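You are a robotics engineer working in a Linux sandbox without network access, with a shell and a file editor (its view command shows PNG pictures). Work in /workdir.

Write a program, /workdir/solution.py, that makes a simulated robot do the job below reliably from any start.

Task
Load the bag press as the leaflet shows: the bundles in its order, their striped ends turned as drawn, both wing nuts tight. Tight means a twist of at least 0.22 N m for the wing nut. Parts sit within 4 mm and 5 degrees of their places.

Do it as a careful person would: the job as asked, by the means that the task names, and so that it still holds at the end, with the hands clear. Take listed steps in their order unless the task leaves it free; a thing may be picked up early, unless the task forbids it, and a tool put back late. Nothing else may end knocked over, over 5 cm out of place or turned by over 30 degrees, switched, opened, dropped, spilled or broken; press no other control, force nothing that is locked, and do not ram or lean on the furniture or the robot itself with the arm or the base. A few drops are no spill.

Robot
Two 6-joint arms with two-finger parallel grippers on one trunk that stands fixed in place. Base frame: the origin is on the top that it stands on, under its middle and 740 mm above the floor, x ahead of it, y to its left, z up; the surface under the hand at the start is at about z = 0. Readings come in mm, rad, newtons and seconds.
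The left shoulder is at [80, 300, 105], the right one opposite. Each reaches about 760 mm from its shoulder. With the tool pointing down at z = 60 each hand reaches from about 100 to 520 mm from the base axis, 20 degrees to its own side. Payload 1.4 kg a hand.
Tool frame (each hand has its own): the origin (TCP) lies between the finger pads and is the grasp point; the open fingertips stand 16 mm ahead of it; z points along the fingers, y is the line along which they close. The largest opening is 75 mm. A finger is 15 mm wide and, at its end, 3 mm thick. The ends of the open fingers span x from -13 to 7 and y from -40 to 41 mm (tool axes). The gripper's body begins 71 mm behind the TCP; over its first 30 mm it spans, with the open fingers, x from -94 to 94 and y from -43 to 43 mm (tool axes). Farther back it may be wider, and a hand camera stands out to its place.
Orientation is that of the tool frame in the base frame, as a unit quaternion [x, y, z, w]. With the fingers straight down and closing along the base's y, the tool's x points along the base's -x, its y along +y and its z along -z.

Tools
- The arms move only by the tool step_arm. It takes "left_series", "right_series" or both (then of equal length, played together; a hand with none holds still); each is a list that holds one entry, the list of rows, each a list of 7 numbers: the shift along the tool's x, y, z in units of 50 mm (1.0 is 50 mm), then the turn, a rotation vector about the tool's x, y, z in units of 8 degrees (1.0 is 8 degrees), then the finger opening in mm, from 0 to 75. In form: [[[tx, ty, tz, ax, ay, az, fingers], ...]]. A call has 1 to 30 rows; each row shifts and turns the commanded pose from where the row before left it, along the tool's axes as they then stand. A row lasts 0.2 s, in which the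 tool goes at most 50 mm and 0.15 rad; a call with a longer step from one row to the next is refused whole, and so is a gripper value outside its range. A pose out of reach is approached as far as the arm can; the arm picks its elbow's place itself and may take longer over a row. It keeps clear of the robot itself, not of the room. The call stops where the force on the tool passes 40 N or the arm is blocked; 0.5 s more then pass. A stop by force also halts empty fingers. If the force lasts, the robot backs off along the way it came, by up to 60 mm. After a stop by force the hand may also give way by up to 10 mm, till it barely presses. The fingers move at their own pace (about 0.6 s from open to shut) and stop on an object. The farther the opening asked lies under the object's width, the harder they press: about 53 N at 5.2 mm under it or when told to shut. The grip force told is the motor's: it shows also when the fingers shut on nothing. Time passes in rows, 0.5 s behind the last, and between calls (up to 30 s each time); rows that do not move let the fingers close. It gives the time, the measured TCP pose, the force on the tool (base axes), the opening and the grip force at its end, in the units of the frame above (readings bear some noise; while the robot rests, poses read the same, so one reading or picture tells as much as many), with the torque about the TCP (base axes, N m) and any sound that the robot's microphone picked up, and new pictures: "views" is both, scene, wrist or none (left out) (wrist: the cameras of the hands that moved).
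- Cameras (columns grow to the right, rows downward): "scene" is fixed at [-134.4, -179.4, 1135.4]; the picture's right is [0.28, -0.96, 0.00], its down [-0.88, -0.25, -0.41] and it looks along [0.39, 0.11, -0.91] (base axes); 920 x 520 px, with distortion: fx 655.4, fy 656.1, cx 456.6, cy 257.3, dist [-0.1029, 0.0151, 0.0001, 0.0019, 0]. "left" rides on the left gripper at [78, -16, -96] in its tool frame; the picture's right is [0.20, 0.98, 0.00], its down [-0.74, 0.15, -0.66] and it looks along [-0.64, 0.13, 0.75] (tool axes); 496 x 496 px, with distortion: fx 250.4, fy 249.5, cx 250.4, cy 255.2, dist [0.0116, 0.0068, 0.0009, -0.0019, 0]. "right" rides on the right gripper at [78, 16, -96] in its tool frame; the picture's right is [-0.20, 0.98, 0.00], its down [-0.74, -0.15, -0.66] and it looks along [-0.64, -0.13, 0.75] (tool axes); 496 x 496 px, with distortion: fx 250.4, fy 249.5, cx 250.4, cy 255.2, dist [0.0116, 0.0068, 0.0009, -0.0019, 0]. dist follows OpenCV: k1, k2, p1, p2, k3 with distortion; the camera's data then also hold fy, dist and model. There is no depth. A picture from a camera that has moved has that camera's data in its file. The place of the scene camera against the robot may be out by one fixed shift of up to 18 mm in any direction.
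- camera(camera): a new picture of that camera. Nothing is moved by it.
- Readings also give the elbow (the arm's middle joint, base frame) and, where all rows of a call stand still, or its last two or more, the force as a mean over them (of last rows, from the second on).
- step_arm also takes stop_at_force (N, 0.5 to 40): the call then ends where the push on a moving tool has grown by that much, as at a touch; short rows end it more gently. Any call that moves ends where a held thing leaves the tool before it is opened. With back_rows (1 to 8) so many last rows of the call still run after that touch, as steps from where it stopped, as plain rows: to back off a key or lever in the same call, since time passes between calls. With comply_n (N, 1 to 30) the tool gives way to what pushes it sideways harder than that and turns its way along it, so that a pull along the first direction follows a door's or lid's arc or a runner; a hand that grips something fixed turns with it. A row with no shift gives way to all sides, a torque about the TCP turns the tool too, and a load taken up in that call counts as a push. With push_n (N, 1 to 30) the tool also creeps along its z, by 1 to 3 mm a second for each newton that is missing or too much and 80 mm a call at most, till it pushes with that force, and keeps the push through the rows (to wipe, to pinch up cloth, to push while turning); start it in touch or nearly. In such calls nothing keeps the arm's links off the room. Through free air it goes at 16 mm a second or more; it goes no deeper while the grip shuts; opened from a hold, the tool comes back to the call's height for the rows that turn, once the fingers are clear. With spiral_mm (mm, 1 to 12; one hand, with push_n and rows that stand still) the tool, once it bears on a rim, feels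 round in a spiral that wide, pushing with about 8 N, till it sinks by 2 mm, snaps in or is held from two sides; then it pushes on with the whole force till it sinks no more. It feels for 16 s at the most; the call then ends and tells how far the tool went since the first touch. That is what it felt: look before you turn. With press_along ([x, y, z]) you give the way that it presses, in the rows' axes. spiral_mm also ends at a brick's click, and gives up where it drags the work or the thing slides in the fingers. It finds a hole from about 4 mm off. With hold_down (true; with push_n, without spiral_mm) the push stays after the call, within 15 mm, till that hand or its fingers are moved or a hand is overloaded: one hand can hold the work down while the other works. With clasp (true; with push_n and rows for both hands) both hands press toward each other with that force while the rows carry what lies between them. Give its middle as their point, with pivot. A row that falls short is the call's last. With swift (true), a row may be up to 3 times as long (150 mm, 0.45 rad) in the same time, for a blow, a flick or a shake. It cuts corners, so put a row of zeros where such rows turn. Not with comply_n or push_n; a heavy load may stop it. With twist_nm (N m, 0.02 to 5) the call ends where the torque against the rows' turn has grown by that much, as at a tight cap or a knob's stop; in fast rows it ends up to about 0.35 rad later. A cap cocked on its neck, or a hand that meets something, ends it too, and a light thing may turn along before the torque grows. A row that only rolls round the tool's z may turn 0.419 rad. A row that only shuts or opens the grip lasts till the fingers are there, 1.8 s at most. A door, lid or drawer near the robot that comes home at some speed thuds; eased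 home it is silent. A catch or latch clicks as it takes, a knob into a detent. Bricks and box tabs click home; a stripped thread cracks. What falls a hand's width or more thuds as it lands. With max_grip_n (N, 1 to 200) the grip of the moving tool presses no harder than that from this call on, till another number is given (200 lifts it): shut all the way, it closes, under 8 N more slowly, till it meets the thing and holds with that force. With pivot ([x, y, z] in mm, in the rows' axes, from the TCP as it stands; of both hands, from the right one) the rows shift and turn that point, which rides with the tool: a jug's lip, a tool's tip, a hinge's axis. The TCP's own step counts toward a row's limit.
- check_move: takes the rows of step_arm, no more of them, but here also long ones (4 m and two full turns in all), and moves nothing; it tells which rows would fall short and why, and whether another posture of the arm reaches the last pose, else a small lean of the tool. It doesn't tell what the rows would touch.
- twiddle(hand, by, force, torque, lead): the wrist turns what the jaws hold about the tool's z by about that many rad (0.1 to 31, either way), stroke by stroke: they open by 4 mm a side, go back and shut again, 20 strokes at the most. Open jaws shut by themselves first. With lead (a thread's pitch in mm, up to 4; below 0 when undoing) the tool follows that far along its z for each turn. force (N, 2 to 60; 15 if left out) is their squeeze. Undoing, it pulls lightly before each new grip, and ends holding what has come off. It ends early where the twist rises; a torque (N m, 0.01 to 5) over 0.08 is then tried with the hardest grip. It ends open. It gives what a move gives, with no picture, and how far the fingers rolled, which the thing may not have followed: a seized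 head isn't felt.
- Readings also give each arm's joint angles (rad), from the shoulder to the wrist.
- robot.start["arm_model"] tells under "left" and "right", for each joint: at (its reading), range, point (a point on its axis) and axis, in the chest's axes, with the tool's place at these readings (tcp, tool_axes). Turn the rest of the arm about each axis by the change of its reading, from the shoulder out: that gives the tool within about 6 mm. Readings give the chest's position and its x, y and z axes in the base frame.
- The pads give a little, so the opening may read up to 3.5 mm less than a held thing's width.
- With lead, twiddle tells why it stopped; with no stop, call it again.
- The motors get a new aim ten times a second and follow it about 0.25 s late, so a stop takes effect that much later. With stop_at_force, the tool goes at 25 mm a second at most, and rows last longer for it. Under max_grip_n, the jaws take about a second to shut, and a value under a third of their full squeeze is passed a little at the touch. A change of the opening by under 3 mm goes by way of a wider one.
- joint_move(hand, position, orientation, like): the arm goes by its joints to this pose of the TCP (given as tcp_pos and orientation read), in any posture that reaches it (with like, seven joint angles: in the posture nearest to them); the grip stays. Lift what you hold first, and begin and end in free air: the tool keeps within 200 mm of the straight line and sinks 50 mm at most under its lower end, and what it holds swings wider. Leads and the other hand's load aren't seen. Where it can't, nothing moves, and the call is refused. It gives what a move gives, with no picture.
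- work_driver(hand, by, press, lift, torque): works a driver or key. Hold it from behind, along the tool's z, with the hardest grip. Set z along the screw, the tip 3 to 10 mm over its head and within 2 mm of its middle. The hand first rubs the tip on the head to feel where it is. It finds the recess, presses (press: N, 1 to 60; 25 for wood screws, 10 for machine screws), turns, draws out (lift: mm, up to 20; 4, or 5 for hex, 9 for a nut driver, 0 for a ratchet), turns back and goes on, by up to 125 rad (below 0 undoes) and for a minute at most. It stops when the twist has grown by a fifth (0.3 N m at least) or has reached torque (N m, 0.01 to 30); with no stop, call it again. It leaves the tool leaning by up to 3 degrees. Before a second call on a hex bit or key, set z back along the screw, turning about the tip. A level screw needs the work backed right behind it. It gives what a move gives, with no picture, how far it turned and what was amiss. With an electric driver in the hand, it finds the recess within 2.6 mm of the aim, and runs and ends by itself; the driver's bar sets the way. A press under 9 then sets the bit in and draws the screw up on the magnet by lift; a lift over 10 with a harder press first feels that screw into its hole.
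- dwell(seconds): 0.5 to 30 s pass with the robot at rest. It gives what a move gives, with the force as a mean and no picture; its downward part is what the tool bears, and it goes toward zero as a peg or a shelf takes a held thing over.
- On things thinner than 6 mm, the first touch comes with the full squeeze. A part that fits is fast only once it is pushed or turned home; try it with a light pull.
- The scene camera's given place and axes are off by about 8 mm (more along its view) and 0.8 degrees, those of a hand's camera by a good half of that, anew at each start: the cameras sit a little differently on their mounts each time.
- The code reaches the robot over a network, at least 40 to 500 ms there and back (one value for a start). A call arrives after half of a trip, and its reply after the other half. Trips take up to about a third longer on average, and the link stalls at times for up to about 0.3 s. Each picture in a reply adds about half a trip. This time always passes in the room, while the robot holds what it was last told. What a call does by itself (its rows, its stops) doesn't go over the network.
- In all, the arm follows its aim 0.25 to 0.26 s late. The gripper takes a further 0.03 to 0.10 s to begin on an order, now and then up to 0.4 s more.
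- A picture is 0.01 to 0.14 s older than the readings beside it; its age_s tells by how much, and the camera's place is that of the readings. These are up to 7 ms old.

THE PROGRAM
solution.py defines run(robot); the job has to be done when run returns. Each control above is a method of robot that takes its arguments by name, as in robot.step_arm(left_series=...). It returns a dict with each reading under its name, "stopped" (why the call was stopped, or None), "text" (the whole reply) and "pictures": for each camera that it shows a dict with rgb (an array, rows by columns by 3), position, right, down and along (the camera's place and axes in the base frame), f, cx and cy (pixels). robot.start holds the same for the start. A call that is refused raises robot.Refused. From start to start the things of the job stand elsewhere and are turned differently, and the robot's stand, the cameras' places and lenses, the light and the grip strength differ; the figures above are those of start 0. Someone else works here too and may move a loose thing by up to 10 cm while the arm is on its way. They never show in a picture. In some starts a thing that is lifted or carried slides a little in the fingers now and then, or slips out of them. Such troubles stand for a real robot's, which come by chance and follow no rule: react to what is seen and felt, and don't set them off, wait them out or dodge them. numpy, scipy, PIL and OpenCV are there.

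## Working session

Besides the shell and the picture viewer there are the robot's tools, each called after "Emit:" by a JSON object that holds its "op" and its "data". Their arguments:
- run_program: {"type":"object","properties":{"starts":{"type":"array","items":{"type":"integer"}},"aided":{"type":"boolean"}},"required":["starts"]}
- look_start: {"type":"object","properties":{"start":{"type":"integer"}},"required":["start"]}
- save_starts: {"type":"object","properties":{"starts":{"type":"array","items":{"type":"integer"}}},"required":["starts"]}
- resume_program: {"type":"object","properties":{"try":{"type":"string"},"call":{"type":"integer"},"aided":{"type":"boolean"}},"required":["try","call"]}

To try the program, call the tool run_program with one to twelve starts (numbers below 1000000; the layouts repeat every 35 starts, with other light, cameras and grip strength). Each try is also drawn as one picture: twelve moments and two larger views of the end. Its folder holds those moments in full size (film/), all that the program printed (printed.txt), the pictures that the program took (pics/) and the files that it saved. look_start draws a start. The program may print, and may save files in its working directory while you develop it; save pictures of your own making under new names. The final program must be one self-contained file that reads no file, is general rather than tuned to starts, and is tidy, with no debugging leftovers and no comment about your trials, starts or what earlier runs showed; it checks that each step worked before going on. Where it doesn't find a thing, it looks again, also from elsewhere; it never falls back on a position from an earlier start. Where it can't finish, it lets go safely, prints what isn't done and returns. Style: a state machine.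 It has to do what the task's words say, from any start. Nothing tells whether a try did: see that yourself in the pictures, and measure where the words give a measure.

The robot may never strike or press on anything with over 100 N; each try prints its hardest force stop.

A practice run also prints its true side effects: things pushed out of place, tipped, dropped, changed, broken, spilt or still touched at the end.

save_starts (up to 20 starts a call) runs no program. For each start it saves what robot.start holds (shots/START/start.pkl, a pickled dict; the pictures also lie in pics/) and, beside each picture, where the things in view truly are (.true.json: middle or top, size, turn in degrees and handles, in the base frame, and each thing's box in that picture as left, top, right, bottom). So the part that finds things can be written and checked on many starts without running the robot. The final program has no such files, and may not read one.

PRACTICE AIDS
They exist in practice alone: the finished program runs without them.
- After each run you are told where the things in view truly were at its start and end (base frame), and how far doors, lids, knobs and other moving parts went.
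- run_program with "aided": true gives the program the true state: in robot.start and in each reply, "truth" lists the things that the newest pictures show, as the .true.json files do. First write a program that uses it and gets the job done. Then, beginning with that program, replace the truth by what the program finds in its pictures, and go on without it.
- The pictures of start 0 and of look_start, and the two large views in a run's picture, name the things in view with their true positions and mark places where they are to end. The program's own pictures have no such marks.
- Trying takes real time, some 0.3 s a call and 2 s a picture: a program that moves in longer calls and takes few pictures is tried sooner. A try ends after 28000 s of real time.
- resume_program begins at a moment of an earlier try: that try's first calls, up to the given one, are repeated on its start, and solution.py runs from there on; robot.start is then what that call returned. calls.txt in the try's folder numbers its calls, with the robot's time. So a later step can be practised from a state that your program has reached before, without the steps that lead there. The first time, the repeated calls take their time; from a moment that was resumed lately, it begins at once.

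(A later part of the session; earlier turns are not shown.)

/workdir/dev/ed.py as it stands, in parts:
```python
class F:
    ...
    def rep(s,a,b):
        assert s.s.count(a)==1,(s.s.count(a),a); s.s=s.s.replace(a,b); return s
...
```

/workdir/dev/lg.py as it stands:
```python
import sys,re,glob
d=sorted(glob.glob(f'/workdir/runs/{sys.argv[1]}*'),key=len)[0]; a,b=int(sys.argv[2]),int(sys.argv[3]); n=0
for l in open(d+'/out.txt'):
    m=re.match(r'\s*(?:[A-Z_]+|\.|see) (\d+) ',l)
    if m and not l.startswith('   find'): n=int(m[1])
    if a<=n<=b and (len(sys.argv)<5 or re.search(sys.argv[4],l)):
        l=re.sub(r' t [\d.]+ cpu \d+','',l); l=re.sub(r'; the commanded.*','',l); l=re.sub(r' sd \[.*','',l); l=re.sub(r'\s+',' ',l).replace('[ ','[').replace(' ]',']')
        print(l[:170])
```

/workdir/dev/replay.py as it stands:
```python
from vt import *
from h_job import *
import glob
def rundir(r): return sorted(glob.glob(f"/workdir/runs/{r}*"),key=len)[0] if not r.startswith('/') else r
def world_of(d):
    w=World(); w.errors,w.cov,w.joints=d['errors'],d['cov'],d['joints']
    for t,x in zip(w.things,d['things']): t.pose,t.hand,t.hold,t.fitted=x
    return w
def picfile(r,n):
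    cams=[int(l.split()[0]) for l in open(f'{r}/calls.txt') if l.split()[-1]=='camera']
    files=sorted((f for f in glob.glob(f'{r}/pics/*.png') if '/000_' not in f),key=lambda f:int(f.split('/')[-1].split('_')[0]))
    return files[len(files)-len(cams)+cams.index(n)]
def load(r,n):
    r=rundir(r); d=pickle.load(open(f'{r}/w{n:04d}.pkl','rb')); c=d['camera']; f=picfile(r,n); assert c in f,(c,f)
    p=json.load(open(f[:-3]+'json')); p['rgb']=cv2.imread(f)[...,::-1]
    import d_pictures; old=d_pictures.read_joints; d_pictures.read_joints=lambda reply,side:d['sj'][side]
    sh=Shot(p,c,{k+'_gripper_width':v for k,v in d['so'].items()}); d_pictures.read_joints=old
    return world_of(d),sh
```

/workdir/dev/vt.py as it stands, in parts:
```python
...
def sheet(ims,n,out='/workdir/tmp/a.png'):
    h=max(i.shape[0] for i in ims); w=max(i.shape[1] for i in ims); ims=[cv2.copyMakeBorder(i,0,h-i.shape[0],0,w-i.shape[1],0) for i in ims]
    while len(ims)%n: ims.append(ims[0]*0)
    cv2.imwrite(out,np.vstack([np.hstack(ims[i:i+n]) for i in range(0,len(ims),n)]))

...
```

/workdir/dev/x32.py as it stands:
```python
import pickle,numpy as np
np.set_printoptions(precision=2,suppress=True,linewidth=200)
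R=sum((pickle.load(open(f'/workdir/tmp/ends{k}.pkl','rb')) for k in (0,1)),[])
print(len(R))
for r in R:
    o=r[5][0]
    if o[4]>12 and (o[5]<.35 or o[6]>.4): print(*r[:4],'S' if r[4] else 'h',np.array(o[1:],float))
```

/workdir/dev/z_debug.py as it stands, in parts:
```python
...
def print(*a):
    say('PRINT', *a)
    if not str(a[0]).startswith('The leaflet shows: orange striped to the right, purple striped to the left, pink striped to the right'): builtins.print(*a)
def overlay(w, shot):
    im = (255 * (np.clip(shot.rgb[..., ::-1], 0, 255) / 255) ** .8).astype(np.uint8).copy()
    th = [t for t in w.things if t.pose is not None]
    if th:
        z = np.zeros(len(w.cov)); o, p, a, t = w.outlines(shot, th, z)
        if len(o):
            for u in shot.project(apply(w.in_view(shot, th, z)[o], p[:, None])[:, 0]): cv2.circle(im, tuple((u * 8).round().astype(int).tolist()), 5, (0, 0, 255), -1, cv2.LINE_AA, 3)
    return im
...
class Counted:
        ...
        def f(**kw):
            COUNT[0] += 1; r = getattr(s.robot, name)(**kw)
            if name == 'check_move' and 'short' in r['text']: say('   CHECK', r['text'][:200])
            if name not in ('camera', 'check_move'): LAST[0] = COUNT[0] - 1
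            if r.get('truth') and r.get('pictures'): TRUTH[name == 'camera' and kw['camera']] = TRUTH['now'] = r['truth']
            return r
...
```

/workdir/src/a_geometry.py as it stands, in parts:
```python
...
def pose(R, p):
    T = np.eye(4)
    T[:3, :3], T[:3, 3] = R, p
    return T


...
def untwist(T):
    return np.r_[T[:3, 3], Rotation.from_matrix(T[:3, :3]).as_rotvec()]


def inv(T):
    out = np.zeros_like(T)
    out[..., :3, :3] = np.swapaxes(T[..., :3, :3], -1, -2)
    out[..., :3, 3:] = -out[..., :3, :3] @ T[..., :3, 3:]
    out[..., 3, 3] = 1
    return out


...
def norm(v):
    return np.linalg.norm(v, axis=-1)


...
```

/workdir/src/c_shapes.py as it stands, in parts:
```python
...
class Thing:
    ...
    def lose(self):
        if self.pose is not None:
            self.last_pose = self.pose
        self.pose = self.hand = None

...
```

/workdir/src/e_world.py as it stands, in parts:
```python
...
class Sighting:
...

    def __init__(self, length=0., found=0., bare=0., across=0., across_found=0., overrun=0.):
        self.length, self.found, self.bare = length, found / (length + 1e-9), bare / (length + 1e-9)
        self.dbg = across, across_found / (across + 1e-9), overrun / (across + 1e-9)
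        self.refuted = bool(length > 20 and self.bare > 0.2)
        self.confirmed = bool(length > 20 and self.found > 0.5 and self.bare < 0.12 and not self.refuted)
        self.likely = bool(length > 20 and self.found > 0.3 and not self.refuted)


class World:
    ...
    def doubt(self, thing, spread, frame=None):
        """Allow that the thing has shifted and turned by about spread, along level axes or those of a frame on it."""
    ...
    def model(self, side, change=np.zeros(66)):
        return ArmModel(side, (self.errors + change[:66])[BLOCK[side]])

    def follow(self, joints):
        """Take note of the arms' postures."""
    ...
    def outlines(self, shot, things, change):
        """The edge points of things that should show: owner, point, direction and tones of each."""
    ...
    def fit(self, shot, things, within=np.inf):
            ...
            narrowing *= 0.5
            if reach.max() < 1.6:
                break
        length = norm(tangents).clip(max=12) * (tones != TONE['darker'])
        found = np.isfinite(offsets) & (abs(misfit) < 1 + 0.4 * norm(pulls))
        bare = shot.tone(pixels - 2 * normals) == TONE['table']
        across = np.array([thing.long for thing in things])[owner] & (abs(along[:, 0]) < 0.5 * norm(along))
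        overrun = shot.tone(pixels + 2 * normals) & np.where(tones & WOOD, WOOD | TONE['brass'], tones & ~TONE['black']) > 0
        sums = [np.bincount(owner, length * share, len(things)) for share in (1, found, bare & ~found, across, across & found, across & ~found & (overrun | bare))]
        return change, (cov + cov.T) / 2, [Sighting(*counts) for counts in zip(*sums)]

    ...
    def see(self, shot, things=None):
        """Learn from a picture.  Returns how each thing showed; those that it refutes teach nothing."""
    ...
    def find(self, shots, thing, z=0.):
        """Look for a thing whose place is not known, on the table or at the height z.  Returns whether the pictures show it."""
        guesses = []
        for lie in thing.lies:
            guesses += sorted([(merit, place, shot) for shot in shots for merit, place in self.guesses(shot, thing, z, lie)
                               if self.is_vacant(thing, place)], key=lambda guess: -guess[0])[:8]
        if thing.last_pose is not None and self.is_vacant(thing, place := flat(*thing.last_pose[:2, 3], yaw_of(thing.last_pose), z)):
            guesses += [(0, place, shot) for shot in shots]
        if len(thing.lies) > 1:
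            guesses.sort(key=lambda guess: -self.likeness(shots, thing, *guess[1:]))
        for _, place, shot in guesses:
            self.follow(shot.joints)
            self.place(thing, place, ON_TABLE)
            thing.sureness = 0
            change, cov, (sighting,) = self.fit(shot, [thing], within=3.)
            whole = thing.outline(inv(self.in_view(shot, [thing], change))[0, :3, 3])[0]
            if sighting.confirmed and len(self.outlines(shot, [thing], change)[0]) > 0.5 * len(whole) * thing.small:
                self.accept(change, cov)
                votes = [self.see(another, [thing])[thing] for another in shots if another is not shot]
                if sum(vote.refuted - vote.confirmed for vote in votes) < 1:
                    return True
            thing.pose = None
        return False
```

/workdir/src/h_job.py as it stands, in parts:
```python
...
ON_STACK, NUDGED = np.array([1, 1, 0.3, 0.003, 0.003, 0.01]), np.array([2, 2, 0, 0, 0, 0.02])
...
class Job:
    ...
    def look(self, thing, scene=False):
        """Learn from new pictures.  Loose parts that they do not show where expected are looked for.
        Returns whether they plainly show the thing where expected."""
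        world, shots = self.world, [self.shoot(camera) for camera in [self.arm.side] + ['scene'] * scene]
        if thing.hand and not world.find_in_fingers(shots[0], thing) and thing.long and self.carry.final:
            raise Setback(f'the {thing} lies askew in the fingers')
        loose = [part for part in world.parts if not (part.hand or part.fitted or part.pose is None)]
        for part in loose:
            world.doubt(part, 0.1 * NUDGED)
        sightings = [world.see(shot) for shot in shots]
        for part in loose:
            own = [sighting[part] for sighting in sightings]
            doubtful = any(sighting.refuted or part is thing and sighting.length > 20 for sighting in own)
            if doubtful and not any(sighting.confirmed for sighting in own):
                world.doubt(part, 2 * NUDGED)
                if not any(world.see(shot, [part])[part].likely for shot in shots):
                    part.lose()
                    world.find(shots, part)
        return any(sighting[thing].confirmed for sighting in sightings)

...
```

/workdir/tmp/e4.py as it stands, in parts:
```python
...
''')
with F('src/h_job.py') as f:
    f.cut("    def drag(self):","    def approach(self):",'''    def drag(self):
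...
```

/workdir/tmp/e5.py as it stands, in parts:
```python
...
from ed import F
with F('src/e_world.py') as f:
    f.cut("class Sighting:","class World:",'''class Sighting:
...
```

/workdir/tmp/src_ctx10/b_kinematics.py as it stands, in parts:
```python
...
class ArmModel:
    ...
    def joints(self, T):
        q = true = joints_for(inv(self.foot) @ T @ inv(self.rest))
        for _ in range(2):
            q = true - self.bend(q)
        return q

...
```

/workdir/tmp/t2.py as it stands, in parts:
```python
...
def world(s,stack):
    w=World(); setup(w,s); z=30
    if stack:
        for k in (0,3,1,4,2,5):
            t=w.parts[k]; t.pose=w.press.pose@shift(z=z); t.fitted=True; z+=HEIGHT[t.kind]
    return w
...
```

```bash
cd /workdir && cat dev/x31.py; cd dev; OMP_NUM_THREADS=1 python x32.py | cut -c1-150; cat vt.py | head -40
```

```text
from replay import *
import os,re
rows=[]
for r in sorted(glob.glob('/workdir/runs/049_*')+glob.glob('/workdir/runs/046_*'))[int(sys.argv[1])::2]:
    state=None; name_=None; cnt=0
    for l in open(r+'/out.txt'):
        m=re.match(r'([A-Z_]+) (\d+) t \S+ cpu \d+ (.*?) \[(.*?)\]',l)
        if m: state,name_,pos=m[1],m[3],np.array(m[4].split(),float); cnt=0
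        m=re.match(r'\s+see (\d+) (\w+)',l)
        if m and state in('APPROACH','DESCEND','TAKE','BRING') and name_.split()[-1] in LONG:
            n=int(m[1])
            if n>800 and r.endswith('2030'): break
            w,sh=load(r,n); w.follow(sh.joints)
            c=[t for t in w.parts if str(t)==name_ and t.pose is not None and not t.fitted]
            if not c: continue
            t=min(c,key=lambda t:-1e3*bool(t.hand)+norm(t.pose[:3,3]-pos))
            out=[]
            for dx in (0,)+((15,-15,40,-40) if state=='APPROACH' else ()):
                keep=t.pose; t.pose=t.pose@shift(dx)
                s=w.fit(sh,[t])[2][0]; out.append((dx,s.length,s.found,s.bare,*s.dbg,s.confirmed)); t.pose=keep
            rows.append((r[-4:],n,state,t.kind,sh.camera=='scene',out))
pickle.dump(rows,open(f'/workdir/tmp/ends{sys.argv[1]}.pkl','wb'))
1428
1021 269 TAKE bundle h [669.15   0.17   0.22 281.37   0.35   0.41   0.  ]
2030 236 APPROACH board h [453.11   0.89   0.    57.81   0.11   0.89   1.  ]
2030 240 DESCEND board h [493.53   0.92   0.    62.21   0.33   0.67   1.  ]
2030 245 DESCEND board h [479.92   0.86   0.    65.04   0.     1.     1.  ]
2030 248 TAKE board h [424.12   0.88   0.    65.22   0.22   0.78   1.  ]
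2030 251 BRING board h [418.9    0.87   0.    66.64   0.34   0.66   1.  ]
2030 252 BRING board S [24.25  0.    1.   12.78  0.    1.    0.  ]
2030 254 BRING board h [415.42   0.88   0.    66.48   0.34   0.66   1.  ]
2030 255 BRING board S [27.47  0.    0.86 12.54  0.    1.    0.  ]
2030 265 BRING board h [412.61   0.84   0.    66.29   0.     1.     1.  ]
2030 266 BRING board S [27.93  0.    0.86 12.8   0.    1.    0.  ]
2030 268 BRING board h [402.99   0.85   0.    66.34   0.11   0.89   1.  ]
2030 473 BRING board h [401.52   0.87   0.    67.69   0.22   0.78   1.  ]
2030 482 APPROACH board h [459.77   0.89   0.    59.16   0.11   0.89   1.  ]
2030 486 DESCEND board h [491.33   0.9    0.    63.49   0.23   0.77   1.  ]
2030 492 DESCEND board h [483.06   0.88   0.    65.35   0.11   0.89   1.  ]
2030 495 TAKE board h [414.2    0.86   0.    65.12   0.22   0.78   1.  ]
2030 498 BRING board h [416.98   0.84   0.    65.17   0.     1.     1.  ]
2030 499 BRING board S [24.24  0.    0.84 12.78  0.    1.    0.  ]
2030 501 BRING board h [422.18   0.85   0.    65.41   0.     1.     1.  ]
2030 710 BRING board h [423.87   0.86   0.    66.75   0.11   0.89   1.  ]
2030 719 APPROACH board h [457.11   0.87   0.    59.26   0.     1.     1.  ]
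2030 723 DESCEND board h [490.65   0.88   0.    63.89   0.11   0.89   1.  ]
2030 728 DESCEND board h [480.74   0.88   0.    65.05   0.11   0.89   1.  ]
2030 731 TAKE board h [422.59   0.85   0.    65.18   0.11   0.89   1.  ]
2030 734 BRING board h [417.93   0.84   0.    65.21   0.     1.     1.  ]
2030 735 BRING board S [24.33  0.    1.   12.86  0.    1.    0.  ]
2030 737 BRING board h [418.53   0.84   0.    65.26   0.     1.     1.  ]
2034 335 APPROACH bundle S [73.24  0.87  0.   13.86  0.34  0.    1.  ]
2037 360 APPROACH bundle S [42.85  0.76  0.   13.07  0.23  0.    1.  ]
2040 137 TAKE board h [368.38   0.86   0.    66.31   0.22   0.78   1.  ]
2059 299 APPROACH bundle S [32.45  0.33  0.   13.1   0.09  0.    0.  ]
1019 59 APPROACH bundle h [693.7    0.07   0.86 354.06   0.     1.     0.  ]
1019 60 APPROACH bundle S [120.68   0.09   0.31  42.91   0.13   0.8    0.  ]
1023 73 TAKE bundle S [38.67  0.35  0.   31.27  0.27  0.    0.  ]
1023 120 BRING board S [125.98   0.53   0.    34.78   0.15   0.     1.  ]
1028 103 DESCEND board h [432.14   0.     0.85  64.82   0.     1.     0.  ]
2039 99 BRING bundle h [741.58   0.35   0.   485.17   0.34   0.08   0.  ]
2039 402 BRING beam S [143.36   0.89   0.    29.91   0.49   0.51   1.  ]
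2047 351 BRING bundle h [293.18   0.     0.   144.     0.     0.92   0.  ]
2053 365 APPROACH beam h [474.17   0.     0.94  42.25   0.     1.     0.  ]
2053 366 APPROACH beam S [49.51  0.    1.   24.87  0.    1.    0.  ]
2062 342 APPROACH beam h [501.46   0.86   0.05  45.84   0.     1.     1.  ]
2062 343 APPROACH beam S [87.46  0.52  0.44 22.81  0.13  0.8   0.  ]
2062 346 DESCEND beam h [488.76   0.76   0.15  47.56   0.     1.     0.  ]
2062 351 DESCEND beam h [461.95   0.68   0.21  48.76   0.     1.     0.  ]
2062 354 APPROACH beam h [495.94   0.91   0.    45.71   0.     0.89   1.  ]
2062 355 APPROACH beam S [86.77  0.63  0.35 22.88  0.13  0.8   0.  ]
2062 358 DESCEND beam h [493.12   0.9    0.    47.63   0.     1.     1.  ]
2062 363 DESCEND beam h [463.47   0.88   0.03  48.59   0.22   0.67   1.  ]
2062 367 TAKE beam S [78.49  0.6   0.07 27.74  0.15  0.73  1.  ]
2062 370 BRING beam S [163.69   0.61   0.1   32.34   0.09   0.86   1.  ]
2062 373 BRING beam S [167.94   0.56   0.13  40.24   0.07   0.93   0.  ]
import sys; sys.path[:0]=['/workdir/src','/workdir/dev']
from e_world import *
import pickle,time,json,geo
np.set_printoptions(precision=2,suppress=True,linewidth=200)
KIND={'press board':'board','top beam':'beam','spacer sleeve':'sleeve','thick washer':'washer','wing nut':'nut','blotting paper ream':'ream'}
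def name(t): return KIND.get(t['name'],t['name'])
def true_pose(t):
    P=flat(*t['centre'][:2],t['yaw']*DEG,t['foot_top_z'][0])
    return P@spin(2,np.pi/2)@shift(-96) if t['name']=='leaflet' else P
def nearest(th,truth,T=None):
    T=th.pose if T is None else T
    c=[true_pose(t) for t in truth if name(t)==str(th)]
    if not c: return None
    P=min(c,key=lambda P:norm(P[:3,3]-T[:3,3])); per={'bundle':2*np.pi,'leaflet':2*np.pi,'sleeve':1e-9,'washer':1e-9}.get(th.kind,np.pi)
    return np.r_[T[:3,3]-P[:3,3],np.degrees(wrap(yaw_of(T)-yaw_of(P),per))]
PAL={1<<k:c for k,c in enumerate([(0,90,0),(220,220,220),(30,30,30),(100,200,230),(30,70,130),(0,120,255),(200,0,130),(200,130,255),(0,255,255)])}
def labels(shot):
    lut=np.zeros((1024,3),np.uint8)
    for k,c in PAL.items(): lut[k]=c
    return lut[shot.tones]
def overlay(w,shot,sc=1,things=None):
    im=cv2.resize((255*(np.clip(shot.rgb[...,::-1],0,255)/255)**.8).astype(np.uint8),None,fx=sc,fy=sc,interpolation=cv2.INTER_CUBIC)
    th=[t for t in things or w.things if t.pose is not None]
    if th:
        z=np.zeros(len(w.cov)); o,p,a,t=w.outlines(shot,th,z); uv=shot.project(apply(w.in_view(shot,th,z)[o],p[:,None])[:,0])
        for u in uv: cv2.circle(im,tuple((((u+.5)*sc-.5)*8).round().astype(int).tolist()),5,(0,0,255),-1,cv2.LINE_AA,3)
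    return im
def sheet(ims,n,out='/workdir/tmp/a.png'):
    h=max(i.shape[0] for i in ims); w=max(i.shape[1] for i in ims); ims=[cv2.copyMakeBorder(i,0,h-i.shape[0],0,w-i.shape[1],0) for i in ims]
    while len(ims)%n: ims.append(ims[0]*0)
    cv2.imwrite(out,np.vstack([np.hstack(ims[i:i+n]) for i in range(0,len(ims),n)]))

PRESS={k:c for c,ks in {(330,0):(0,2,7,12,14,15,21,22,26,30,31,32,34),(330,50):(1,3,16),(330,100):(8,11,20,25),(330,150):(28,),(330,200):(23,),(330,-100):(9,17,27),(330,-200):(13,33),(330,-300):(18,),(280,-50):(5,24),(280,0):(19,),(280,50):(10,),(280,100):(29,),(230,0):(4,),(375,120):(6,)}.items() for k in ks}
def truth(s): return geo.things(s if s<40 else s%35)+[dict(name='press',centre=[*PRESS[s%35],15],yaw=45 if s%35==6 else 90,foot_top_z=[0,30])]
```

```bash
cd /workdir && python dev/lg.py 049_start2040 120 175 | cut -c1-190 | head -70
```

```text
 see 120 left 5 pre?(1109,0.41,0.03) ora(904,0.94,0.00) [-0.1 0.1 -0.1 -0. -0. 0.3] 
NEXT_STEP 120 orange bundle [281.5 47.8 29.7] rel [0.9 0.7 29.7 -0. 0.1 0.2] 
EXAMINE 120 
PLAN 120 
APPROACH 120 board [395.4 -63.3 0.] rel [112. 114.5 -0. 0. 0. 178.3] 
 carry left True [53.2 0. -19.1 -55.3 -0. -170.3] [280.8 48.6 50.] roll -0 
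 . 121 l 4 at [244. 51.7 134.4] lag [1. -0.3 2.] F [-0.4 2.3 -1.8] Mz 0.02 w 65.9 
 . 122 l 6 at [398.8 -112.6 75.5] lag [4.7 3.2 1.1] F [-1. -0.8 2.4] Mz 0.04 w 65.9 
 see 123 left 4 boa(427,1.00,0.00) [1.2 -1.7 -0. 0. -0. 0.2] 
 see 124 scene 10 nut?(72,0.21,0.03) [-0. -0.1 -0. 0. -0. -0.] 
DESCEND 125 board [397.3 -62.1 0.] rel [110.9 116.4 -0.1 0. 0. 178.5] 
 . 126 l 4 at [395.5 -117.1 33.1] lag [-1.2 -1.8 2.3] F [2.8 -3.8 0.8] Mz -0.07 w 65.9 
 see 127 left 3 pre!(144,0.33,0.25) boa(434,1.00,0.00) [-1.1 2.1 -0. 0. 0. -0.2] 
 . 128 l 2 at [394.5 -116. 29.] lag [-1. -1.5 0.3] F [5.3 -2.6 0.4] Mz -0.03 w 65.9 
 . 129 l 2 at [393.6 -117.6 30.9] lag [-1.8 -2.7 0.2] F [-0.7 1.4 -0.9] Mz -0.02 w 65.9 
 . 130 l 2 at [394.5 -117.1 31.5] lag [-1.7 -3.4 0.7] F [-0.5 0.9 -1.5] Mz -0.01 w 65.9 
 . 131 l 3 at [394.2 -114.7 25.2] lag [-1.9 -1.4 0.7] F [-0.5 0.8 0.2] Mz 0.03 w 65.9 
 . 132 l 2 at [394.3 -115.9 24.] lag [-1.9 -1.7 2.6] F [-3. 1.7 1.8] Mz -0.01 w 65.9 
 . 133 l 2 at [394.4 -116.1 20.8] lag [-1.9 -1.6 3.6] F [-1. 1.2 1.1] Mz 0.05 w 65.9 
 see 134 left 3 pre!(143,0.25,0.25) boa(430,1.00,0.00) [0.7 -1.1 -0. 0. 0. 0.2] 
TAKE 134 board [396.3 -62.5 -0.] rel [111.3 115.5 -0.1 0. 0. 178.5] 
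 . 135 l 4 at [395. -116.8 21.3] lag [0.3 -2.1 1.9] F [3.3 -3.1 1.4] Mz 0.01 w 52.8 
 . 136 l 5 at [396.8 -64.6 53.1] lag [0.4 -1.9 -1.3] F [-1.8 1.1 -2.9] Mz -0.04 w 52.8 
 see 137 left 3 pre!(120,0.50,0.30) boa(368,0.86,0.00) [-0.4 0.3 0. 0.1 -0. -0.5] 
 see 138 scene 10 nut?(72,0.21,0.03) [0. -0. 0. -0. 0. 0.] 
BRING 138 board [396.6 -64.7 52.7] rel [113.5 115.8 52.6 -0.1 0.1 177.8] 
 . 139 l 4 at [281. 46.5 212.7] lag [0.3 -1.9 -2.4] F [3.2 -1.8 2.7] Mz -0.05 w 52.8 
 see 140 left 4 boa(374,0.96,0.00) [-0.3 -0. -0.1 0. 0.1 0.] 
 see 141 scene 10 nut?(72,0.21,0.03) [0.2 -0. 0. 0. 0. -0.] 
 . 142 l 2 at [280.3 46.2 181.5] lag [-0.6 -2.3 -1.6] F [3.8 -1.9 2.1] Mz -0.02 w 52.8 
 see 143 left 4 boa(375,0.95,0.00) [-0.2 0. -0.1 0. 0.1 0.] 
 see 144 scene 10 nut?(72,0.18,0.03) [0.1 -0. 0. 0. 0. -0.] 
THREAD 144 board [280.3 46.2 181.4] rel [2.4 -0.4 181.4 -0. 0.1 178.9] 
 . 145 l 3 at [280.5 45.4 181.6] lag [0.2 -3.1 -1.2] F [1.1 -0.1 -2.8] Mz -0.03 w 52.8 
 . 146 l 2 at [281.1 49.6 183.1] lag [1.4 -1.8 -1.] F [1.8 -4.5 1.] Mz 0.04 w 52.8 
 . 147 l 2 at [280.1 50. 183.1] lag [1.1 -0.4 -1.] F [-1. 0.7 -3.] Mz 0.01 w 52.8 
 . 148 l 2 at [281. 49. 184.3] lag [1.6 -0.1 0.2] F [-2.9 3. -2.8] Mz 0.08 w 52.8 
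 . 149 l 2 at [280.5 48.5 183.1] lag [1.8 -0.2 0.2] F [-1.5 1.7 -2.8] Mz -0.01 w 52.8 
 . 150 l 3 at [278.6 49.3 178.8] lag [0.1 0.3 -1.5] F [3.6 -1.7 1.7] Mz 0.01 w 52.8 
 . 151 l 2 at [280.4 48.7 177.6] lag [0.9 0.2 -1.9] F [-0.4 0.1 -1.7] Mz -0.02 w 52.8 
 . 152 l 2 at [280.1 49.3 177.1] lag [0.7 0.8 -1.6] F [2.1 -2.9 0.4] Mz 0.0 w 52.8 
 . 153 l 5 at [280.5 49.4 169.3] lag [1.2 0.9 -2.3] F [2.9 -2.8 1.8] Mz 0.06 w 52.8 
 see 154 left 5 boa(375,0.94,0.00) [-0.1 0. -0.1 0. 0.1 -0.] 
 see 155 scene 10 nut?(72,0.18,0.03) [-0.1 -0. -0. -0. -0. 0.] 
 . 156 l 5 at [280.2 49. 163.1] lag [1.3 0.6 -1.2] F [2.5 -2. 0.8] Mz 0.02 w 52.8 
 see 157 left 5 pre?(32,0.08,0.00) boa(360,0.94,0.00) [-0.1 0. -0. 0. 0. -0.] 
 see 158 scene 10 nut?(72,0.18,0.01) [-0. -0. -0. -0. -0. 0.] 
 . 159 l 7 at [279.1 49.2 140.5] lag [-1.1 0.4 -2.7] F [0.9 -1. -1.] Mz 0.03 w 52.8 
 . 160 l 2 at [280.2 48.7 143.1] lag [-1.2 0.3 -2.5] F [0.1 -0.1 -2.8] Mz -0.02 w 52.8 
 . 161 l 2 at [280.3 48.8 141.5] lag [-1. 0.4 -1.2] F [2.5 -2.9 0.9] Mz -0.02 w 52.8 
 . 162 l 2 at [280.9 48.2 140.3] lag [-0.5 -0.2 0.1] F [0.3 0.2 0.7] Mz 0.0 w 52.8 
 . 163 l 3 at [280.7 49. 137.1] lag [-0.3 0.3 -0.6] F [1.2 -2.4 0.] Mz 0.0 w 52.8 
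 . 164 l 5 at [280.9 48.9 130.5] lag [-0.2 0.1 -0.2] F [1.7 -1.9 1.3] Mz 0.03 w 52.8 
 see 165 left 3 pre?(116,0.14,0.00) boa(360,0.95,0.00) [-0.1 0. -0.1 0. 0. -0.] 
 see 166 scene 9 nut?(72,0.21,0.03) [0.1 -0. 0. 0. 0. -0.] 
 . 167 l 5 at [279.9 48.7 121.] lag [-1.1 0.1 -1.3] F [3.1 -2.2 1.3] Mz -0.04 w 52.8 
 see 168 left 3 pre?(282,0.50,0.00) boa(360,0.99,0.00) [-0.1 -0. -0. 0. 0. -0.] 
 see 169 scene 10 nut?(72,0.18,0.01) [0.1 -0. 0. 0. 0. -0.] 
LOWER 169 board [280.6 48.9 120.8] rel [-0.3 -0. 120.8 0.1 0.1 179.] 
 . 170 l 10 at [281.5 49.3 58.2] lag [1.7 0.5 -0.1] F [0.2 -0.5 2.] Mz 0.02 w 52.8 
 . 171 l 5 at [280.9 47.9 49.5] lag [0.8 -0.8 0.5] F [2.4 0. 3.8] Mz -0.06 w 52.8 
RELEASE 171 board [280.9 47.9 49.5] rel [0.7 0.3 49.4 0. 0.3 178.8] 
 . 172 l 4 at [281.4 -5.6 69.9] lag [1.4 -0.7 -0.3] F [-0.8 2.4 -0.5] Mz -0.04 w 65.8 
 . 173 l 4 at [283.6 -5.8 158.4] lag [2.4 -0.1 -1.5] F [-1.8 1.6 -2.1] Mz 0.04 w 65.8 
 see 174 left 5 boa(367,1.00,0.00) [0.6 0. -0.2 0. -0.1 0.3] 
 see 175 scene 9 ora?(24,0.06,0.00) nut?(72,0.18,0.01) [0. -0. 0. 0. 0. -0.] 
INSPECT 175 board [280.9 48.5 49.9] rel [-0.1 0.2 49.8 -0.1 -0. -179.] 
NEXT_STEP 175 board [280.9 48.5 49.9] rel [-0.1 0.2 49.8 -0.1 -0. -179.] 
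EXAMINE 175 
PLAN 175 
```

```bash
cd /workdir && cat > tmp/e1.py <<'EOF'
import sys; sys.path.insert(0,'dev')
from ed import F
with F('src/e_world.py') as f:
    f.rep('''    def __init__(self, length=0., found=0., bare=0., across=0., across_found=0., overrun=0.):''','''    def __init__(self, length=0., found=0., bare=0., across=0., astray=0.):''')
    f.rep('''        self.dbg = across, across_found / (across + 1e-9), overrun / (across + 1e-9)
''','''        self.shifted = bool(across > 15 and astray > 0.6 * across)
''')
    f.rep('''        sums = [np.bincount(owner, length * share, len(things)) for share in (1, found, bare & ~found, across, across & found, across & ~found & (overrun | bare))]
''','''        shares = 1, found, bare & ~found, across, across & ~found & (overrun | bare)
        sums = [np.bincount(owner, length * share, len(things)) for share in shares]
''')
    f.rep('''        for _, place, shot in guesses:
            self.follow(shot.joints)''','''        for merit, place, shot in guesses:
            self.follow(shot.joints)''')
    f.rep('''            if sighting.confirmed and len(self.outlines(shot, [thing], change)[0]) > 0.5 * len(whole) * thing.small:
''','''            if (sighting.confirmed and not (merit and sighting.shifted)
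                    and len(self.outlines(shot, [thing], change)[0]) > 0.5 * len(whole) * thing.small):
''')
with F('src/h_job.py') as f:
    f.rep('''            if doubtful and not any(sighting.confirmed for sighting in own):
                world.doubt(part, 2 * NUDGED)
                if not any(world.see(shot, [part])[part].likely for shot in shots):
                    part.lose()
                    world.find(shots, part)
''','''            moved = any(sighting.shifted for sighting in own)
            if doubtful and not moved and not any(sighting.confirmed for sighting in own):
                world.doubt(part, 2 * NUDGED)
                moved = not any(world.see(shot, [part])[part].likely for shot in shots)
            if moved:
                part.lose()
                world.find(shots, part)
''')
EOF
python tmp/e1.py
cat > dev/x33.py <<'EOF'
from replay import *
import re
class J(Job):
    def __init__(s,w,shots,side):
        s.world=w; s.q=list(shots); s.arm=type('A',(),dict(side=side))
    def shoot(s,c): return s.q.pop(0)
for run,ns in (('049_start2030',(236,237)),('049_start2030',(240,)),('049_start2030',(245,)),('049_start2030',(482,483)),('049_start2062',(342,343)),('049_start2062',(354,355)),('049_start2062',(358,)),('049_start2053',(365,366))):
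    w,sh=load(run,ns[0]); shots=[sh]+[load(run,n)[1] for n in ns[1:]]; w.follow(sh.joints)
    tool=w.model(sh.camera).tool(sh.joints[sh.camera])
    t=min((p for p in w.parts if p.long and p.pose is not None and not p.fitted and p.kind!='bundle'),key=lambda p:norm(p.pose[:2,3]-tool[:2,3]))
    before={p:p.pose for p in w.parts if p.pose is not None}
    t0=time.time(); ok=J(w,shots,sh.camera).look(t,len(ns)>1)
    print(run,ns,t,ok,'%.1fs'%(time.time()-t0),[(str(p),None if p.pose is None else untwist(inv(b)@p.pose)[[0,1,5]]*[1,1,57]) for p,b in before.items() if p.pose is None or norm(p.pose[:3,3]-b[:3,3])>3])
EOF
cd dev; OMP_NUM_THREADS=1 python x33.py; grep -i "board\|beam" ../runs/049_start2030/printed.txt | head -5; ls ../runs/049_start2030 | grep -v "^[wvs][0-9]"
```

```text
049_start2030 (236, 237) board True 0.5s [('board', array([  42.81,   -0.11, -179.  ]))]
049_start2030 (240,) board True 0.3s [('board', array([ 96.41,  -0.81, 178.93]))]
049_start2030 (245,) board True 0.3s [('board', array([  68.08,    0.51, -179.  ]))]
049_start2030 (482, 483) board True 0.4s [('board', array([ 79.16,  -0.74, 179.06]))]
049_start2062 (342, 343) beam True 0.5s [('beam', array([ 53.58,  -1.87, 178.96]))]
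049_start2062 (354, 355) beam True 0.5s [('beam', array([  31.88,    0.62, -178.95]))]
049_start2062 (358,) beam True 0.3s [('beam', array([  35.68,   -0.21, -179.01]))]
049_start2053 (365, 366) beam False 0.5s [('beam', array([ 25.97, -64.54, 173.71]))]
Setback in thread: the board does not go onto the rods
Setback in thread: the board does not go onto the rods
Setback in thread: the board does not go onto the rods
Setback in thread: the board does not go onto the rods
Setback in thread: the board does not go onto the rods
calls.txt
film
film.png
out.txt
pics
printed.txt
solution.py
```

```bash
cd /workdir/dev && cat > x34.py <<'EOF'
from replay import *
class J(Job):
    def __init__(s,w,shots,side):
        s.world=w; s.q=list(shots); s.arm=type('A',(),dict(side=side))
    def shoot(s,c): return s.q.pop(0)
ims=[]
for run,ns in (('049_start2030',(236,237)),('049_start2030',(240,)),('049_start2030',(482,483))):
    w,sh=load(run,ns[0]); shots=[sh]+[load(run,n)[1] for n in ns[1:]]; w.follow(sh.joints)
    tool=w.model(sh.camera).tool(sh.joints[sh.camera])
    t=min((p for p in w.parts if p.long and p.pose is not None and not p.fitted and p.kind!='bundle'),key=lambda p:norm(p.pose[:2,3]-tool[:2,3]))
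    a=overlay(w,sh,1,[t])
    ok=J(w,shots,sh.camera).look(t,len(ns)>1)
    ims+=[a,overlay(w,sh,1,[t])]
    print(np.sqrt(np.diag(w.cov)[w.block[t]]))
sheet([ims[k] for k in (0,2,4,1,3,5)],3)
EOF
OMP_NUM_THREADS=1 python x34.py
```

```text
[1.11 0.6  0.03 0.   0.   0.  ]
[0.5  0.63 0.03 0.   0.   0.  ]
[1.42 0.55 0.03 0.   0.   0.  ]
```

View /workdir/tmp/a.png

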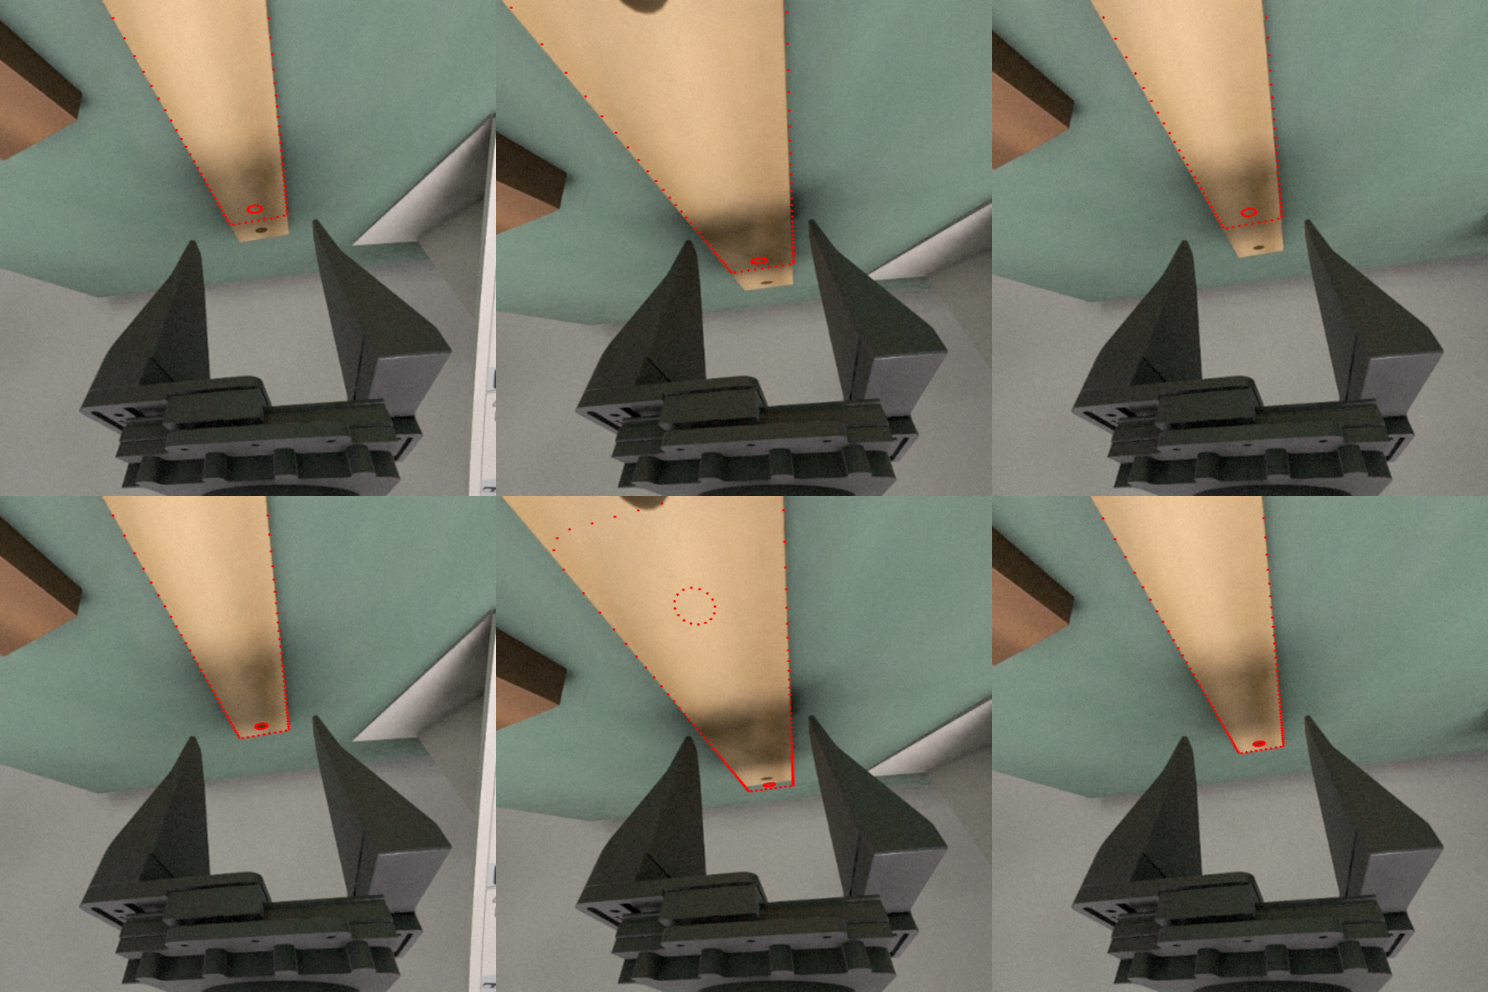

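```bash
cd /workdir && cat runs/049_start2059/printed.txt | head; grep -n "^[A-Z_]* [0-9]\|find\|PRINT" runs/049_start2059/out.txt | awk -F: '$1>0' | grep -A45 -m1 "RECOVER" | cut -c1-170; cat src/f_planning.py | sed -n 1,140p
```

```text
The leaflet shows: orange striped to the right, purple striped to the left, pink striped to the right
Setback in take: stopped in row 5 (right hand): the held thing left the tool; the commanded pose is now the measured one
Setback in bring: stopped in row 1 (left hand): the held thing left the tool; the commanded pose is now the measured one
Not done: fit the right washer, fit the left nut, fit the right nut, tighten the nuts
t 916.5 cpu 79
425:RECOVER 348 t 508.7 cpu 46 beam [ 436.5 -300.7   54.5] rel [415.8 145.9  54.4   0.1  -0.  -88. ]
428:SEARCH 351 t 514.2 cpu 46 
431:   find beam 1 [ 432.6 -299.1]
432:EXAMINE 353 t 517.0 cpu 46 beam [ 432.6 -299.1   -0. ] rel [414.1 142.   -0.2  -0.   -0.  -91.3]
433:PLAN 353 t 517.0 cpu 46 beam [ 432.6 -299.1   -0. ] rel [414.1 142.   -0.2  -0.   -0.  -91.3]
434:APPROACH 353 t 517.0 cpu 47 beam [ 432.6 -299.1   -0. ] rel [414.1 142.   -0.2  -0.   -0.  -91.3]
439:DESCEND 357 t 520.5 cpu 47 beam [ 432.8 -299.3   -0. ] rel [414.3 142.2  -0.2  -0.   -0.  -91.4]
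447:TAKE 364 t 527.6 cpu 47 beam [ 432.6 -299.6   -0. ] rel [414.6 142.   -0.2  -0.   -0.  -91.4]
452:BRING 368 t 531.2 cpu 48 beam [ 427.4 -298.1   44.6] rel [412.9 136.9  44.5  -4.   -2.7 -91.4]
459:THREAD 374 t 538.9 cpu 50 beam [272.2 106.7 180. ] rel [  2.5  -2.6 179.9  -0.3  -0.9  -0.4]
492:LOWER 406 t 574.0 cpu 54 beam [274.7 109.6 122.9] rel [ -0.3   0.1 122.9   0.1  -0.1  -0. ]
495:RELEASE 408 t 578.5 cpu 54 beam [273.5 109.7 108.2] rel [ -0.5  -1.2 108.2  -0.   -0.3   0.2]
500:INSPECT 412 t 582.5 cpu 54 beam [273.9 109.9 107.9] rel [ -0.7  -0.8 107.9  -0.   -0.   -0.1]
501:NEXT_STEP 412 t 582.5 cpu 54 beam [273.9 109.9 107.9] rel [ -0.7  -0.8 107.9  -0.   -0.   -0.1]
502:EXAMINE 412 t 582.5 cpu 54 
503:PLAN 412 t 582.5 cpu 54 
504:APPROACH 412 t 582.5 cpu 54 sleeve [377.3  73.9  -0. ] rel [ 39.2 101.2  -0.1   0.    0.  134.6]
510:DESCEND 417 t 595.0 cpu 54 sleeve [377.3  74.1  -0. ] rel [ 39.  101.2  -0.1   0.    0.  134.6]
519:TAKE 425 t 603.1 cpu 55 sleeve [377.  74.  -0.] rel [ 39.1 100.9  -0.1   0.    0.  134.6]
523:BRING 428 t 606.7 cpu 55 sleeve [378.   74.3  52.2] rel [ 38.8 102.   52.1   0.    0.3 134.7]
528:THREAD 432 t 612.0 cpu 56 sleeve [270.8 223.5 182. ] rel [-114.4    0.5  181.9    0.2   -0.3 -149.6]
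553:LOWER 456 t 638.5 cpu 57 sleeve [269.6 223.9 126.1] rel [-114.9   -0.6  126.     0.2    0.4 -149.4]
555:RELEASE 457 t 640.6 cpu 57 sleeve [269.9 223.8 125.7] rel [-114.8   -0.4  125.7    0.3    0.5 -149.4]
559:INSPECT 460 t 644.5 cpu 57 sleeve [270.4 223.5 126.1] rel [-114.4    0.1  126.    -0.    -0.  -149.4]
560:NEXT_STEP 460 t 644.5 cpu 57 sleeve [270.4 223.5 126.1] rel [-114.4    0.1  126.    -0.    -0.  -149.4]
561:EXAMINE 460 t 644.5 cpu 57 
562:PLAN 460 t 644.5 cpu 57 
563:APPROACH 460 t 644.5 cpu 57 sleeve [139.1 -44.3  -0. ] rel [ 148.1 -141.3   -0.1   -0.     0.    46.5]
567:DESCEND 463 t 649.1 cpu 58 sleeve [139.7 -43.9  -0. ] rel [ 147.8 -140.7   -0.1   -0.     0.    46.5]
575:TAKE 470 t 656.4 cpu 58 sleeve [139.4 -44.4  -0. ] rel [ 148.2 -141.1   -0.1   -0.     0.    46.5]
579:BRING 473 t 660.1 cpu 58 sleeve [139.9 -44.1  52.7] rel [ 148.  -140.6   52.6    0.2    0.3   46.3]
584:THREAD 477 t 664.6 cpu 59 sleeve [277.7  -6.1 181.5] rel [115.3  -1.3 181.4  -0.2   0.1  89. ]
609:LOWER 501 t 691.1 cpu 60 sleeve [278.3  -5.5 126.2] rel [114.7  -0.8 126.1   0.   -0.2  89.6]
611:RELEASE 502 t 693.3 cpu 60 sleeve [278.2  -5.9 125.7] rel [115.1  -0.8 125.6  -0.   -0.4  89.6]
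615:INSPECT 505 t 696.4 cpu 60 sleeve [278.4  -6.  126.1] rel [115.2  -0.7 126.    0.    0.   89.6]
616:NEXT_STEP 505 t 696.4 cpu 60 sleeve [278.4  -6.  126.1] rel [115.2  -0.7 126.    0.    0.   89.6]
617:EXAMINE 505 t 696.4 cpu 60 
618:PLAN 505 t 696.4 cpu 60 
619:APPROACH 505 t 696.4 cpu 60 washer [155.2 270.7   0. ] rel [-166.  -113.3    0.    -0.     0.   -86.5]
624:DESCEND 509 t 707.1 cpu 62 washer [154.5 270.4   0. ] rel [-165.8 -114.     0.    -0.     0.   -86.5]
631:TAKE 515 t 713.0 cpu 63 washer [155.2 270.4   0. ] rel [-165.7 -113.2    0.    -0.     0.   -86.5]
636:BRING 518 t 716.6 cpu 63 washer [155.1 270.1  53.2] rel [-165.4 -113.3   53.3   -0.1    0.   -86.5]
638:PRINT Setback in bring: stopped in row 1 (left hand): the held thing left the tool; the commanded pose is now the measured one
639:RECOVER 519 t 717.9 cpu 63 washer [155.4 270.2  54. ] rel [-165.5 -113.    54.1    0.1    0.1  -87. ]
642:SEARCH 522 t 723.4 cpu 63 
645:   find washer 1 None
from e_world import *
# ------------------------------------------------------------------------------------------
# Planning: which hand takes a part how, and along which way.
# ------------------------------------------------------------------------------------------

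ROOMY, LOAD_MARGIN, LOOSE_JOINT, USABLE = 14., 8., 0.14, 0.2
HOVER, ENTRY, HEADROOM, SPARE, OPEN = 55., ROD_TOP + 7, 32., 12., 75.
TIP_HEIGHT = {'bundle': 5., 'board': 2., 'beam': 4., 'sleeve': 12., 'washer': 1.8, 'nut': 2.5}
HUB_TIPS, WING_TIPS, AROUND_WINGS = 4., 7., 68.
ROOM_TO_LOOK = np.array([600., 640.])
ANY_TURN, HALF_TURN = np.arange(-180, 180, 10) * DEG, np.array([0, np.pi])
SAME_TURNS = {'bundle': np.zeros(1), 'board': HALF_TURN, 'beam': HALF_TURN,
              'sleeve': ANY_TURN, 'washer': ANY_TURN, 'nut': HALF_TURN}
PARKED = {'left': np.array([1.1, -0.3, 1.5, 1.35, 0., 0.]), 'right': np.array([-1.1, -0.3, 1.5, 1.35, 0., 0.])}


def other(side):
    return SIDES[side == 'left']


def free_height(place):
    """The height from which a part that lay at place can be carried off sideways."""
    return ENTRY if on_stack(place) else place[2, 3] + HOVER


def grasp(tip_height, tilt, offset=0.):
    """The tool in a part's frame, facing along x, with the fingertips tip_height over the part's underside."""
    height = tip_height + 16 * np.cos(tilt) + np.maximum(7 * np.sin(tilt), -6 * np.sin(tilt))
    return aim(np.stack([offset - 13 * np.sin(tilt) + np.cos(tilt), 0 * tilt, height], -1), 0., tilt)


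def grasps(kind):
    """The ways to hold a part, and what speaks against each."""
    if kind not in LONG:
        turn, tilt = grid([0, -12, 12, -22, 22, 90, 82, 98] if kind == 'nut' else [0], range(-20, 30 if kind == 'washer' else 48, 4)).T * DEG
        crosswise = turn > 1
        return (spin(2, turn) @ grasp(TIP_HEIGHT[kind] + 4 * crosswise, tilt),
                0.6 * abs(tilt - 12 * DEG) + abs(wrap(turn, np.pi / 2)) + 0.5 * crosswise)
    turn, tilt, offset = grid(HALF_TURN[:2 if kind == 'bundle' else 1], np.arange(-24, 44, 4) * DEG, np.arange(-45, 62, 5)).T
    return spin(2, turn) @ grasp(TIP_HEIGHT[kind], tilt, offset), 0.3 * abs(tilt) + abs(offset) / 200


def awkward_grasps(kind):
    """Holds that only serve to fetch a part out of a tight spot: askew, off its middle, steep, high or rolled."""
    if kind in LONG:
        turn, tilt, offset, skew = grid(HALF_TURN, np.arange(20, 48, 4) * DEG, np.arange(-45, 46, 15), pair(20 * DEG)).T
        return spin(2, turn) @ flat(offset, 0, skew) @ grasp(TIP_HEIGHT[kind], tilt), 0.3 * tilt + abs(offset) / 200
    tall = kind == 'sleeve'
    tilt, offset, roll = grid(np.arange(-20, 56, 4) * DEG, (-3.5, 0, 3.5), np.arange(-tall, 1 + tall) * 10 * DEG).T
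    return grasp(TIP_HEIGHT[kind] + 7 * tall, tilt, offset) @ spin(0, roll), 0.3 * abs(tilt) + abs(offset) / 20 + abs(roll)


def span(kind, hold):
    """How wide the part is between the fingers."""
    askew = abs(hold[..., 0, 1])
    return np.where((kind == 'nut') & (askew > 0.7), LENGTH[kind], WIDTH[kind] + 8 * (kind in LONG) * (askew > 0.25))


class Space:
    """The room that one arm has while the other is parked.  Postures near those in balked are avoided."""

    def __init__(self, world, side, without=None, balked=()):
        self.side, self.model, self.press = side, world.model(side), world.press
        self.balked = [q for owner, q in balked if owner == side]
        parked = body_of(other(side), world.model(other(side)).frames(PARKED[other(side)]), OPEN)
        self.obstacles = [(None, *item) for item in TRUNK + parked]
        self.obstacles += [(thing, *item) for thing in world.things if thing is not without and not thing.hand for item in thing.bulk()]
        self.middles = np.array([apply(T, solid.middle) for _, T, solid in self.obstacles])
        self.radii = np.array([solid.radius for _, _, solid in self.obstacles])

    def clearance(self, q, opening, load=None, support=None):
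        """The least gap at each posture.  load is a part in the hand.
        support is what the fingertips may come close to, 'table' or 'stack'; without it the arm keeps well over the table."""
        frames = self.model.frames(q)
        body = body_of(self.side, frames, opening)
        tips = [solid for _, solid in FINGER_BULK[:2]] if support else []
        if load:
            body += [(frames[-1] @ inv(load.hold), solid) for solid in BULK[load.kind]]
        gaps = np.full(len(q), 2 * ROOMY)
        for i, (T, solid) in enumerate(body):
            excuse, margin = ROOMY * (solid in tips), LOAD_MARGIN * bool(load and i == len(body) - 1)
            gaps = np.minimum(gaps, apply(T, solid.corners)[..., 2].min(1) + excuse - (0 if support or i == 0 else PRESS_TOP))
            apart = norm(apply(T, solid.middle[None]) - self.middles).min(0) - self.radii - solid.radius
            for k in np.flatnonzero(apart < 2 * ROOMY + margin):
                thing, U, obstacle = self.obstacles[k]
                if thing or i > 0 or norm(U[:3, 3] - FOOT[self.side][:3, 3]) > 1:
                    kept = margin + (-excuse * (thing.fitted and support == 'stack') if thing else 2)
                    gaps = np.minimum(gaps, separation(T, solid, U, obstacle, 2 * ROOMY + max(kept, 0)) - kept)
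            if i > 2:
                gaps = np.minimum(gaps, separation(T, solid, frames[0], LINK_BULK[0], 2 * ROOMY))
        return gaps

    def room(self, kind, spots):
        """The least gap, up to 21 mm, round a part at each of spots."""
        return np.min([separation(spots, BULK[kind][0], U, obstacle, 21) for _, U, obstacle in self.obstacles], 0)

    def rate(self, tools, way, opening, support):
        """How well the arm reaches each tool pose along the shifts of way: from 0 (not at all) to 1."""
        q = self.model.joints(way[:, None] @ tools.reshape(-1, 4, 4))
        opening = np.broadcast_to(opening, tools.shape[:-2]).ravel()
        quality = np.minimum(slack(q).min(0) / LOOSE_JOINT, 1)
        for balked in self.balked:
            quality[(sweep(q - balked) < 60).any(0)] = 0
        for postures in q:
            live = quality > USABLE
            if live.any():
                quality[live] = np.minimum(quality[live], self.clearance(postures[live], opening[live], support=support) / ROOMY)
        return np.where(quality > USABLE, quality, 0).reshape(tools.shape[:-2])

    def route(self, start, goal, opening, load=None, leeway=1.):
        """Postures that lead from start to goal, or None.  They come closer to things than either end does by leeway at most."""
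        ends = self.clearance(np.array([start, goal]), opening, load)
        rng = np.random.default_rng(0)
        raised = [self.model.upward(q, height)[-1] for q in (start, goal) for height in (15, 35, 70, 130)]
        nodes = np.array([start, goal, PARKED[self.side], *(q for q in raised if slack(q) > 0)])
        known = {}

        def free(i, j):
            if (i, j) not in known:
                q = np.linspace(nodes[i], nodes[j], int(sweep(nodes[j] - nodes[i]) / 14) + 2)
                wanted = np.min([ends[k] - leeway + sweep(q - nodes[k]) / (8 * leeway) for k in (0, 1)], 0).clip(max=ROOMY)
                known[i, j] = (self.clearance(q, opening, load) >= wanted).all()
            return known[i, j]

        for spread in (0., 0.15, 0.3, 0.5):
            share = rng.uniform(-0.3, 1.3, (120 if spread else 0, 1)).clip(0, 1)
            extra = start + (goal - start) * share + spread * rng.normal([0, -0.7, -0.7, 0, 0, 0], 1, (len(share), 6))
            extra = extra[slack(extra) > 0.05]
            if len(extra):
                nodes = np.vstack([nodes, extra[self.clearance(extra, opening, load) >= 2 * ROOMY - 1]])
            cost = sweep(nodes[:, None] - nodes) + 60
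            for _ in range(60):
                for edge in (edge for edge in known if not known[edge]):
                    cost[edge] = np.inf
                before, path = dijkstra(cost, indices=0, return_predecessors=True)[1], [1]
                while path[0] > 0:
                    path.insert(0, before[path[0]])
                if path[0] < 0:
                    break
                if all(free(i, j) for i, j in zip(path, path[1:])):
```

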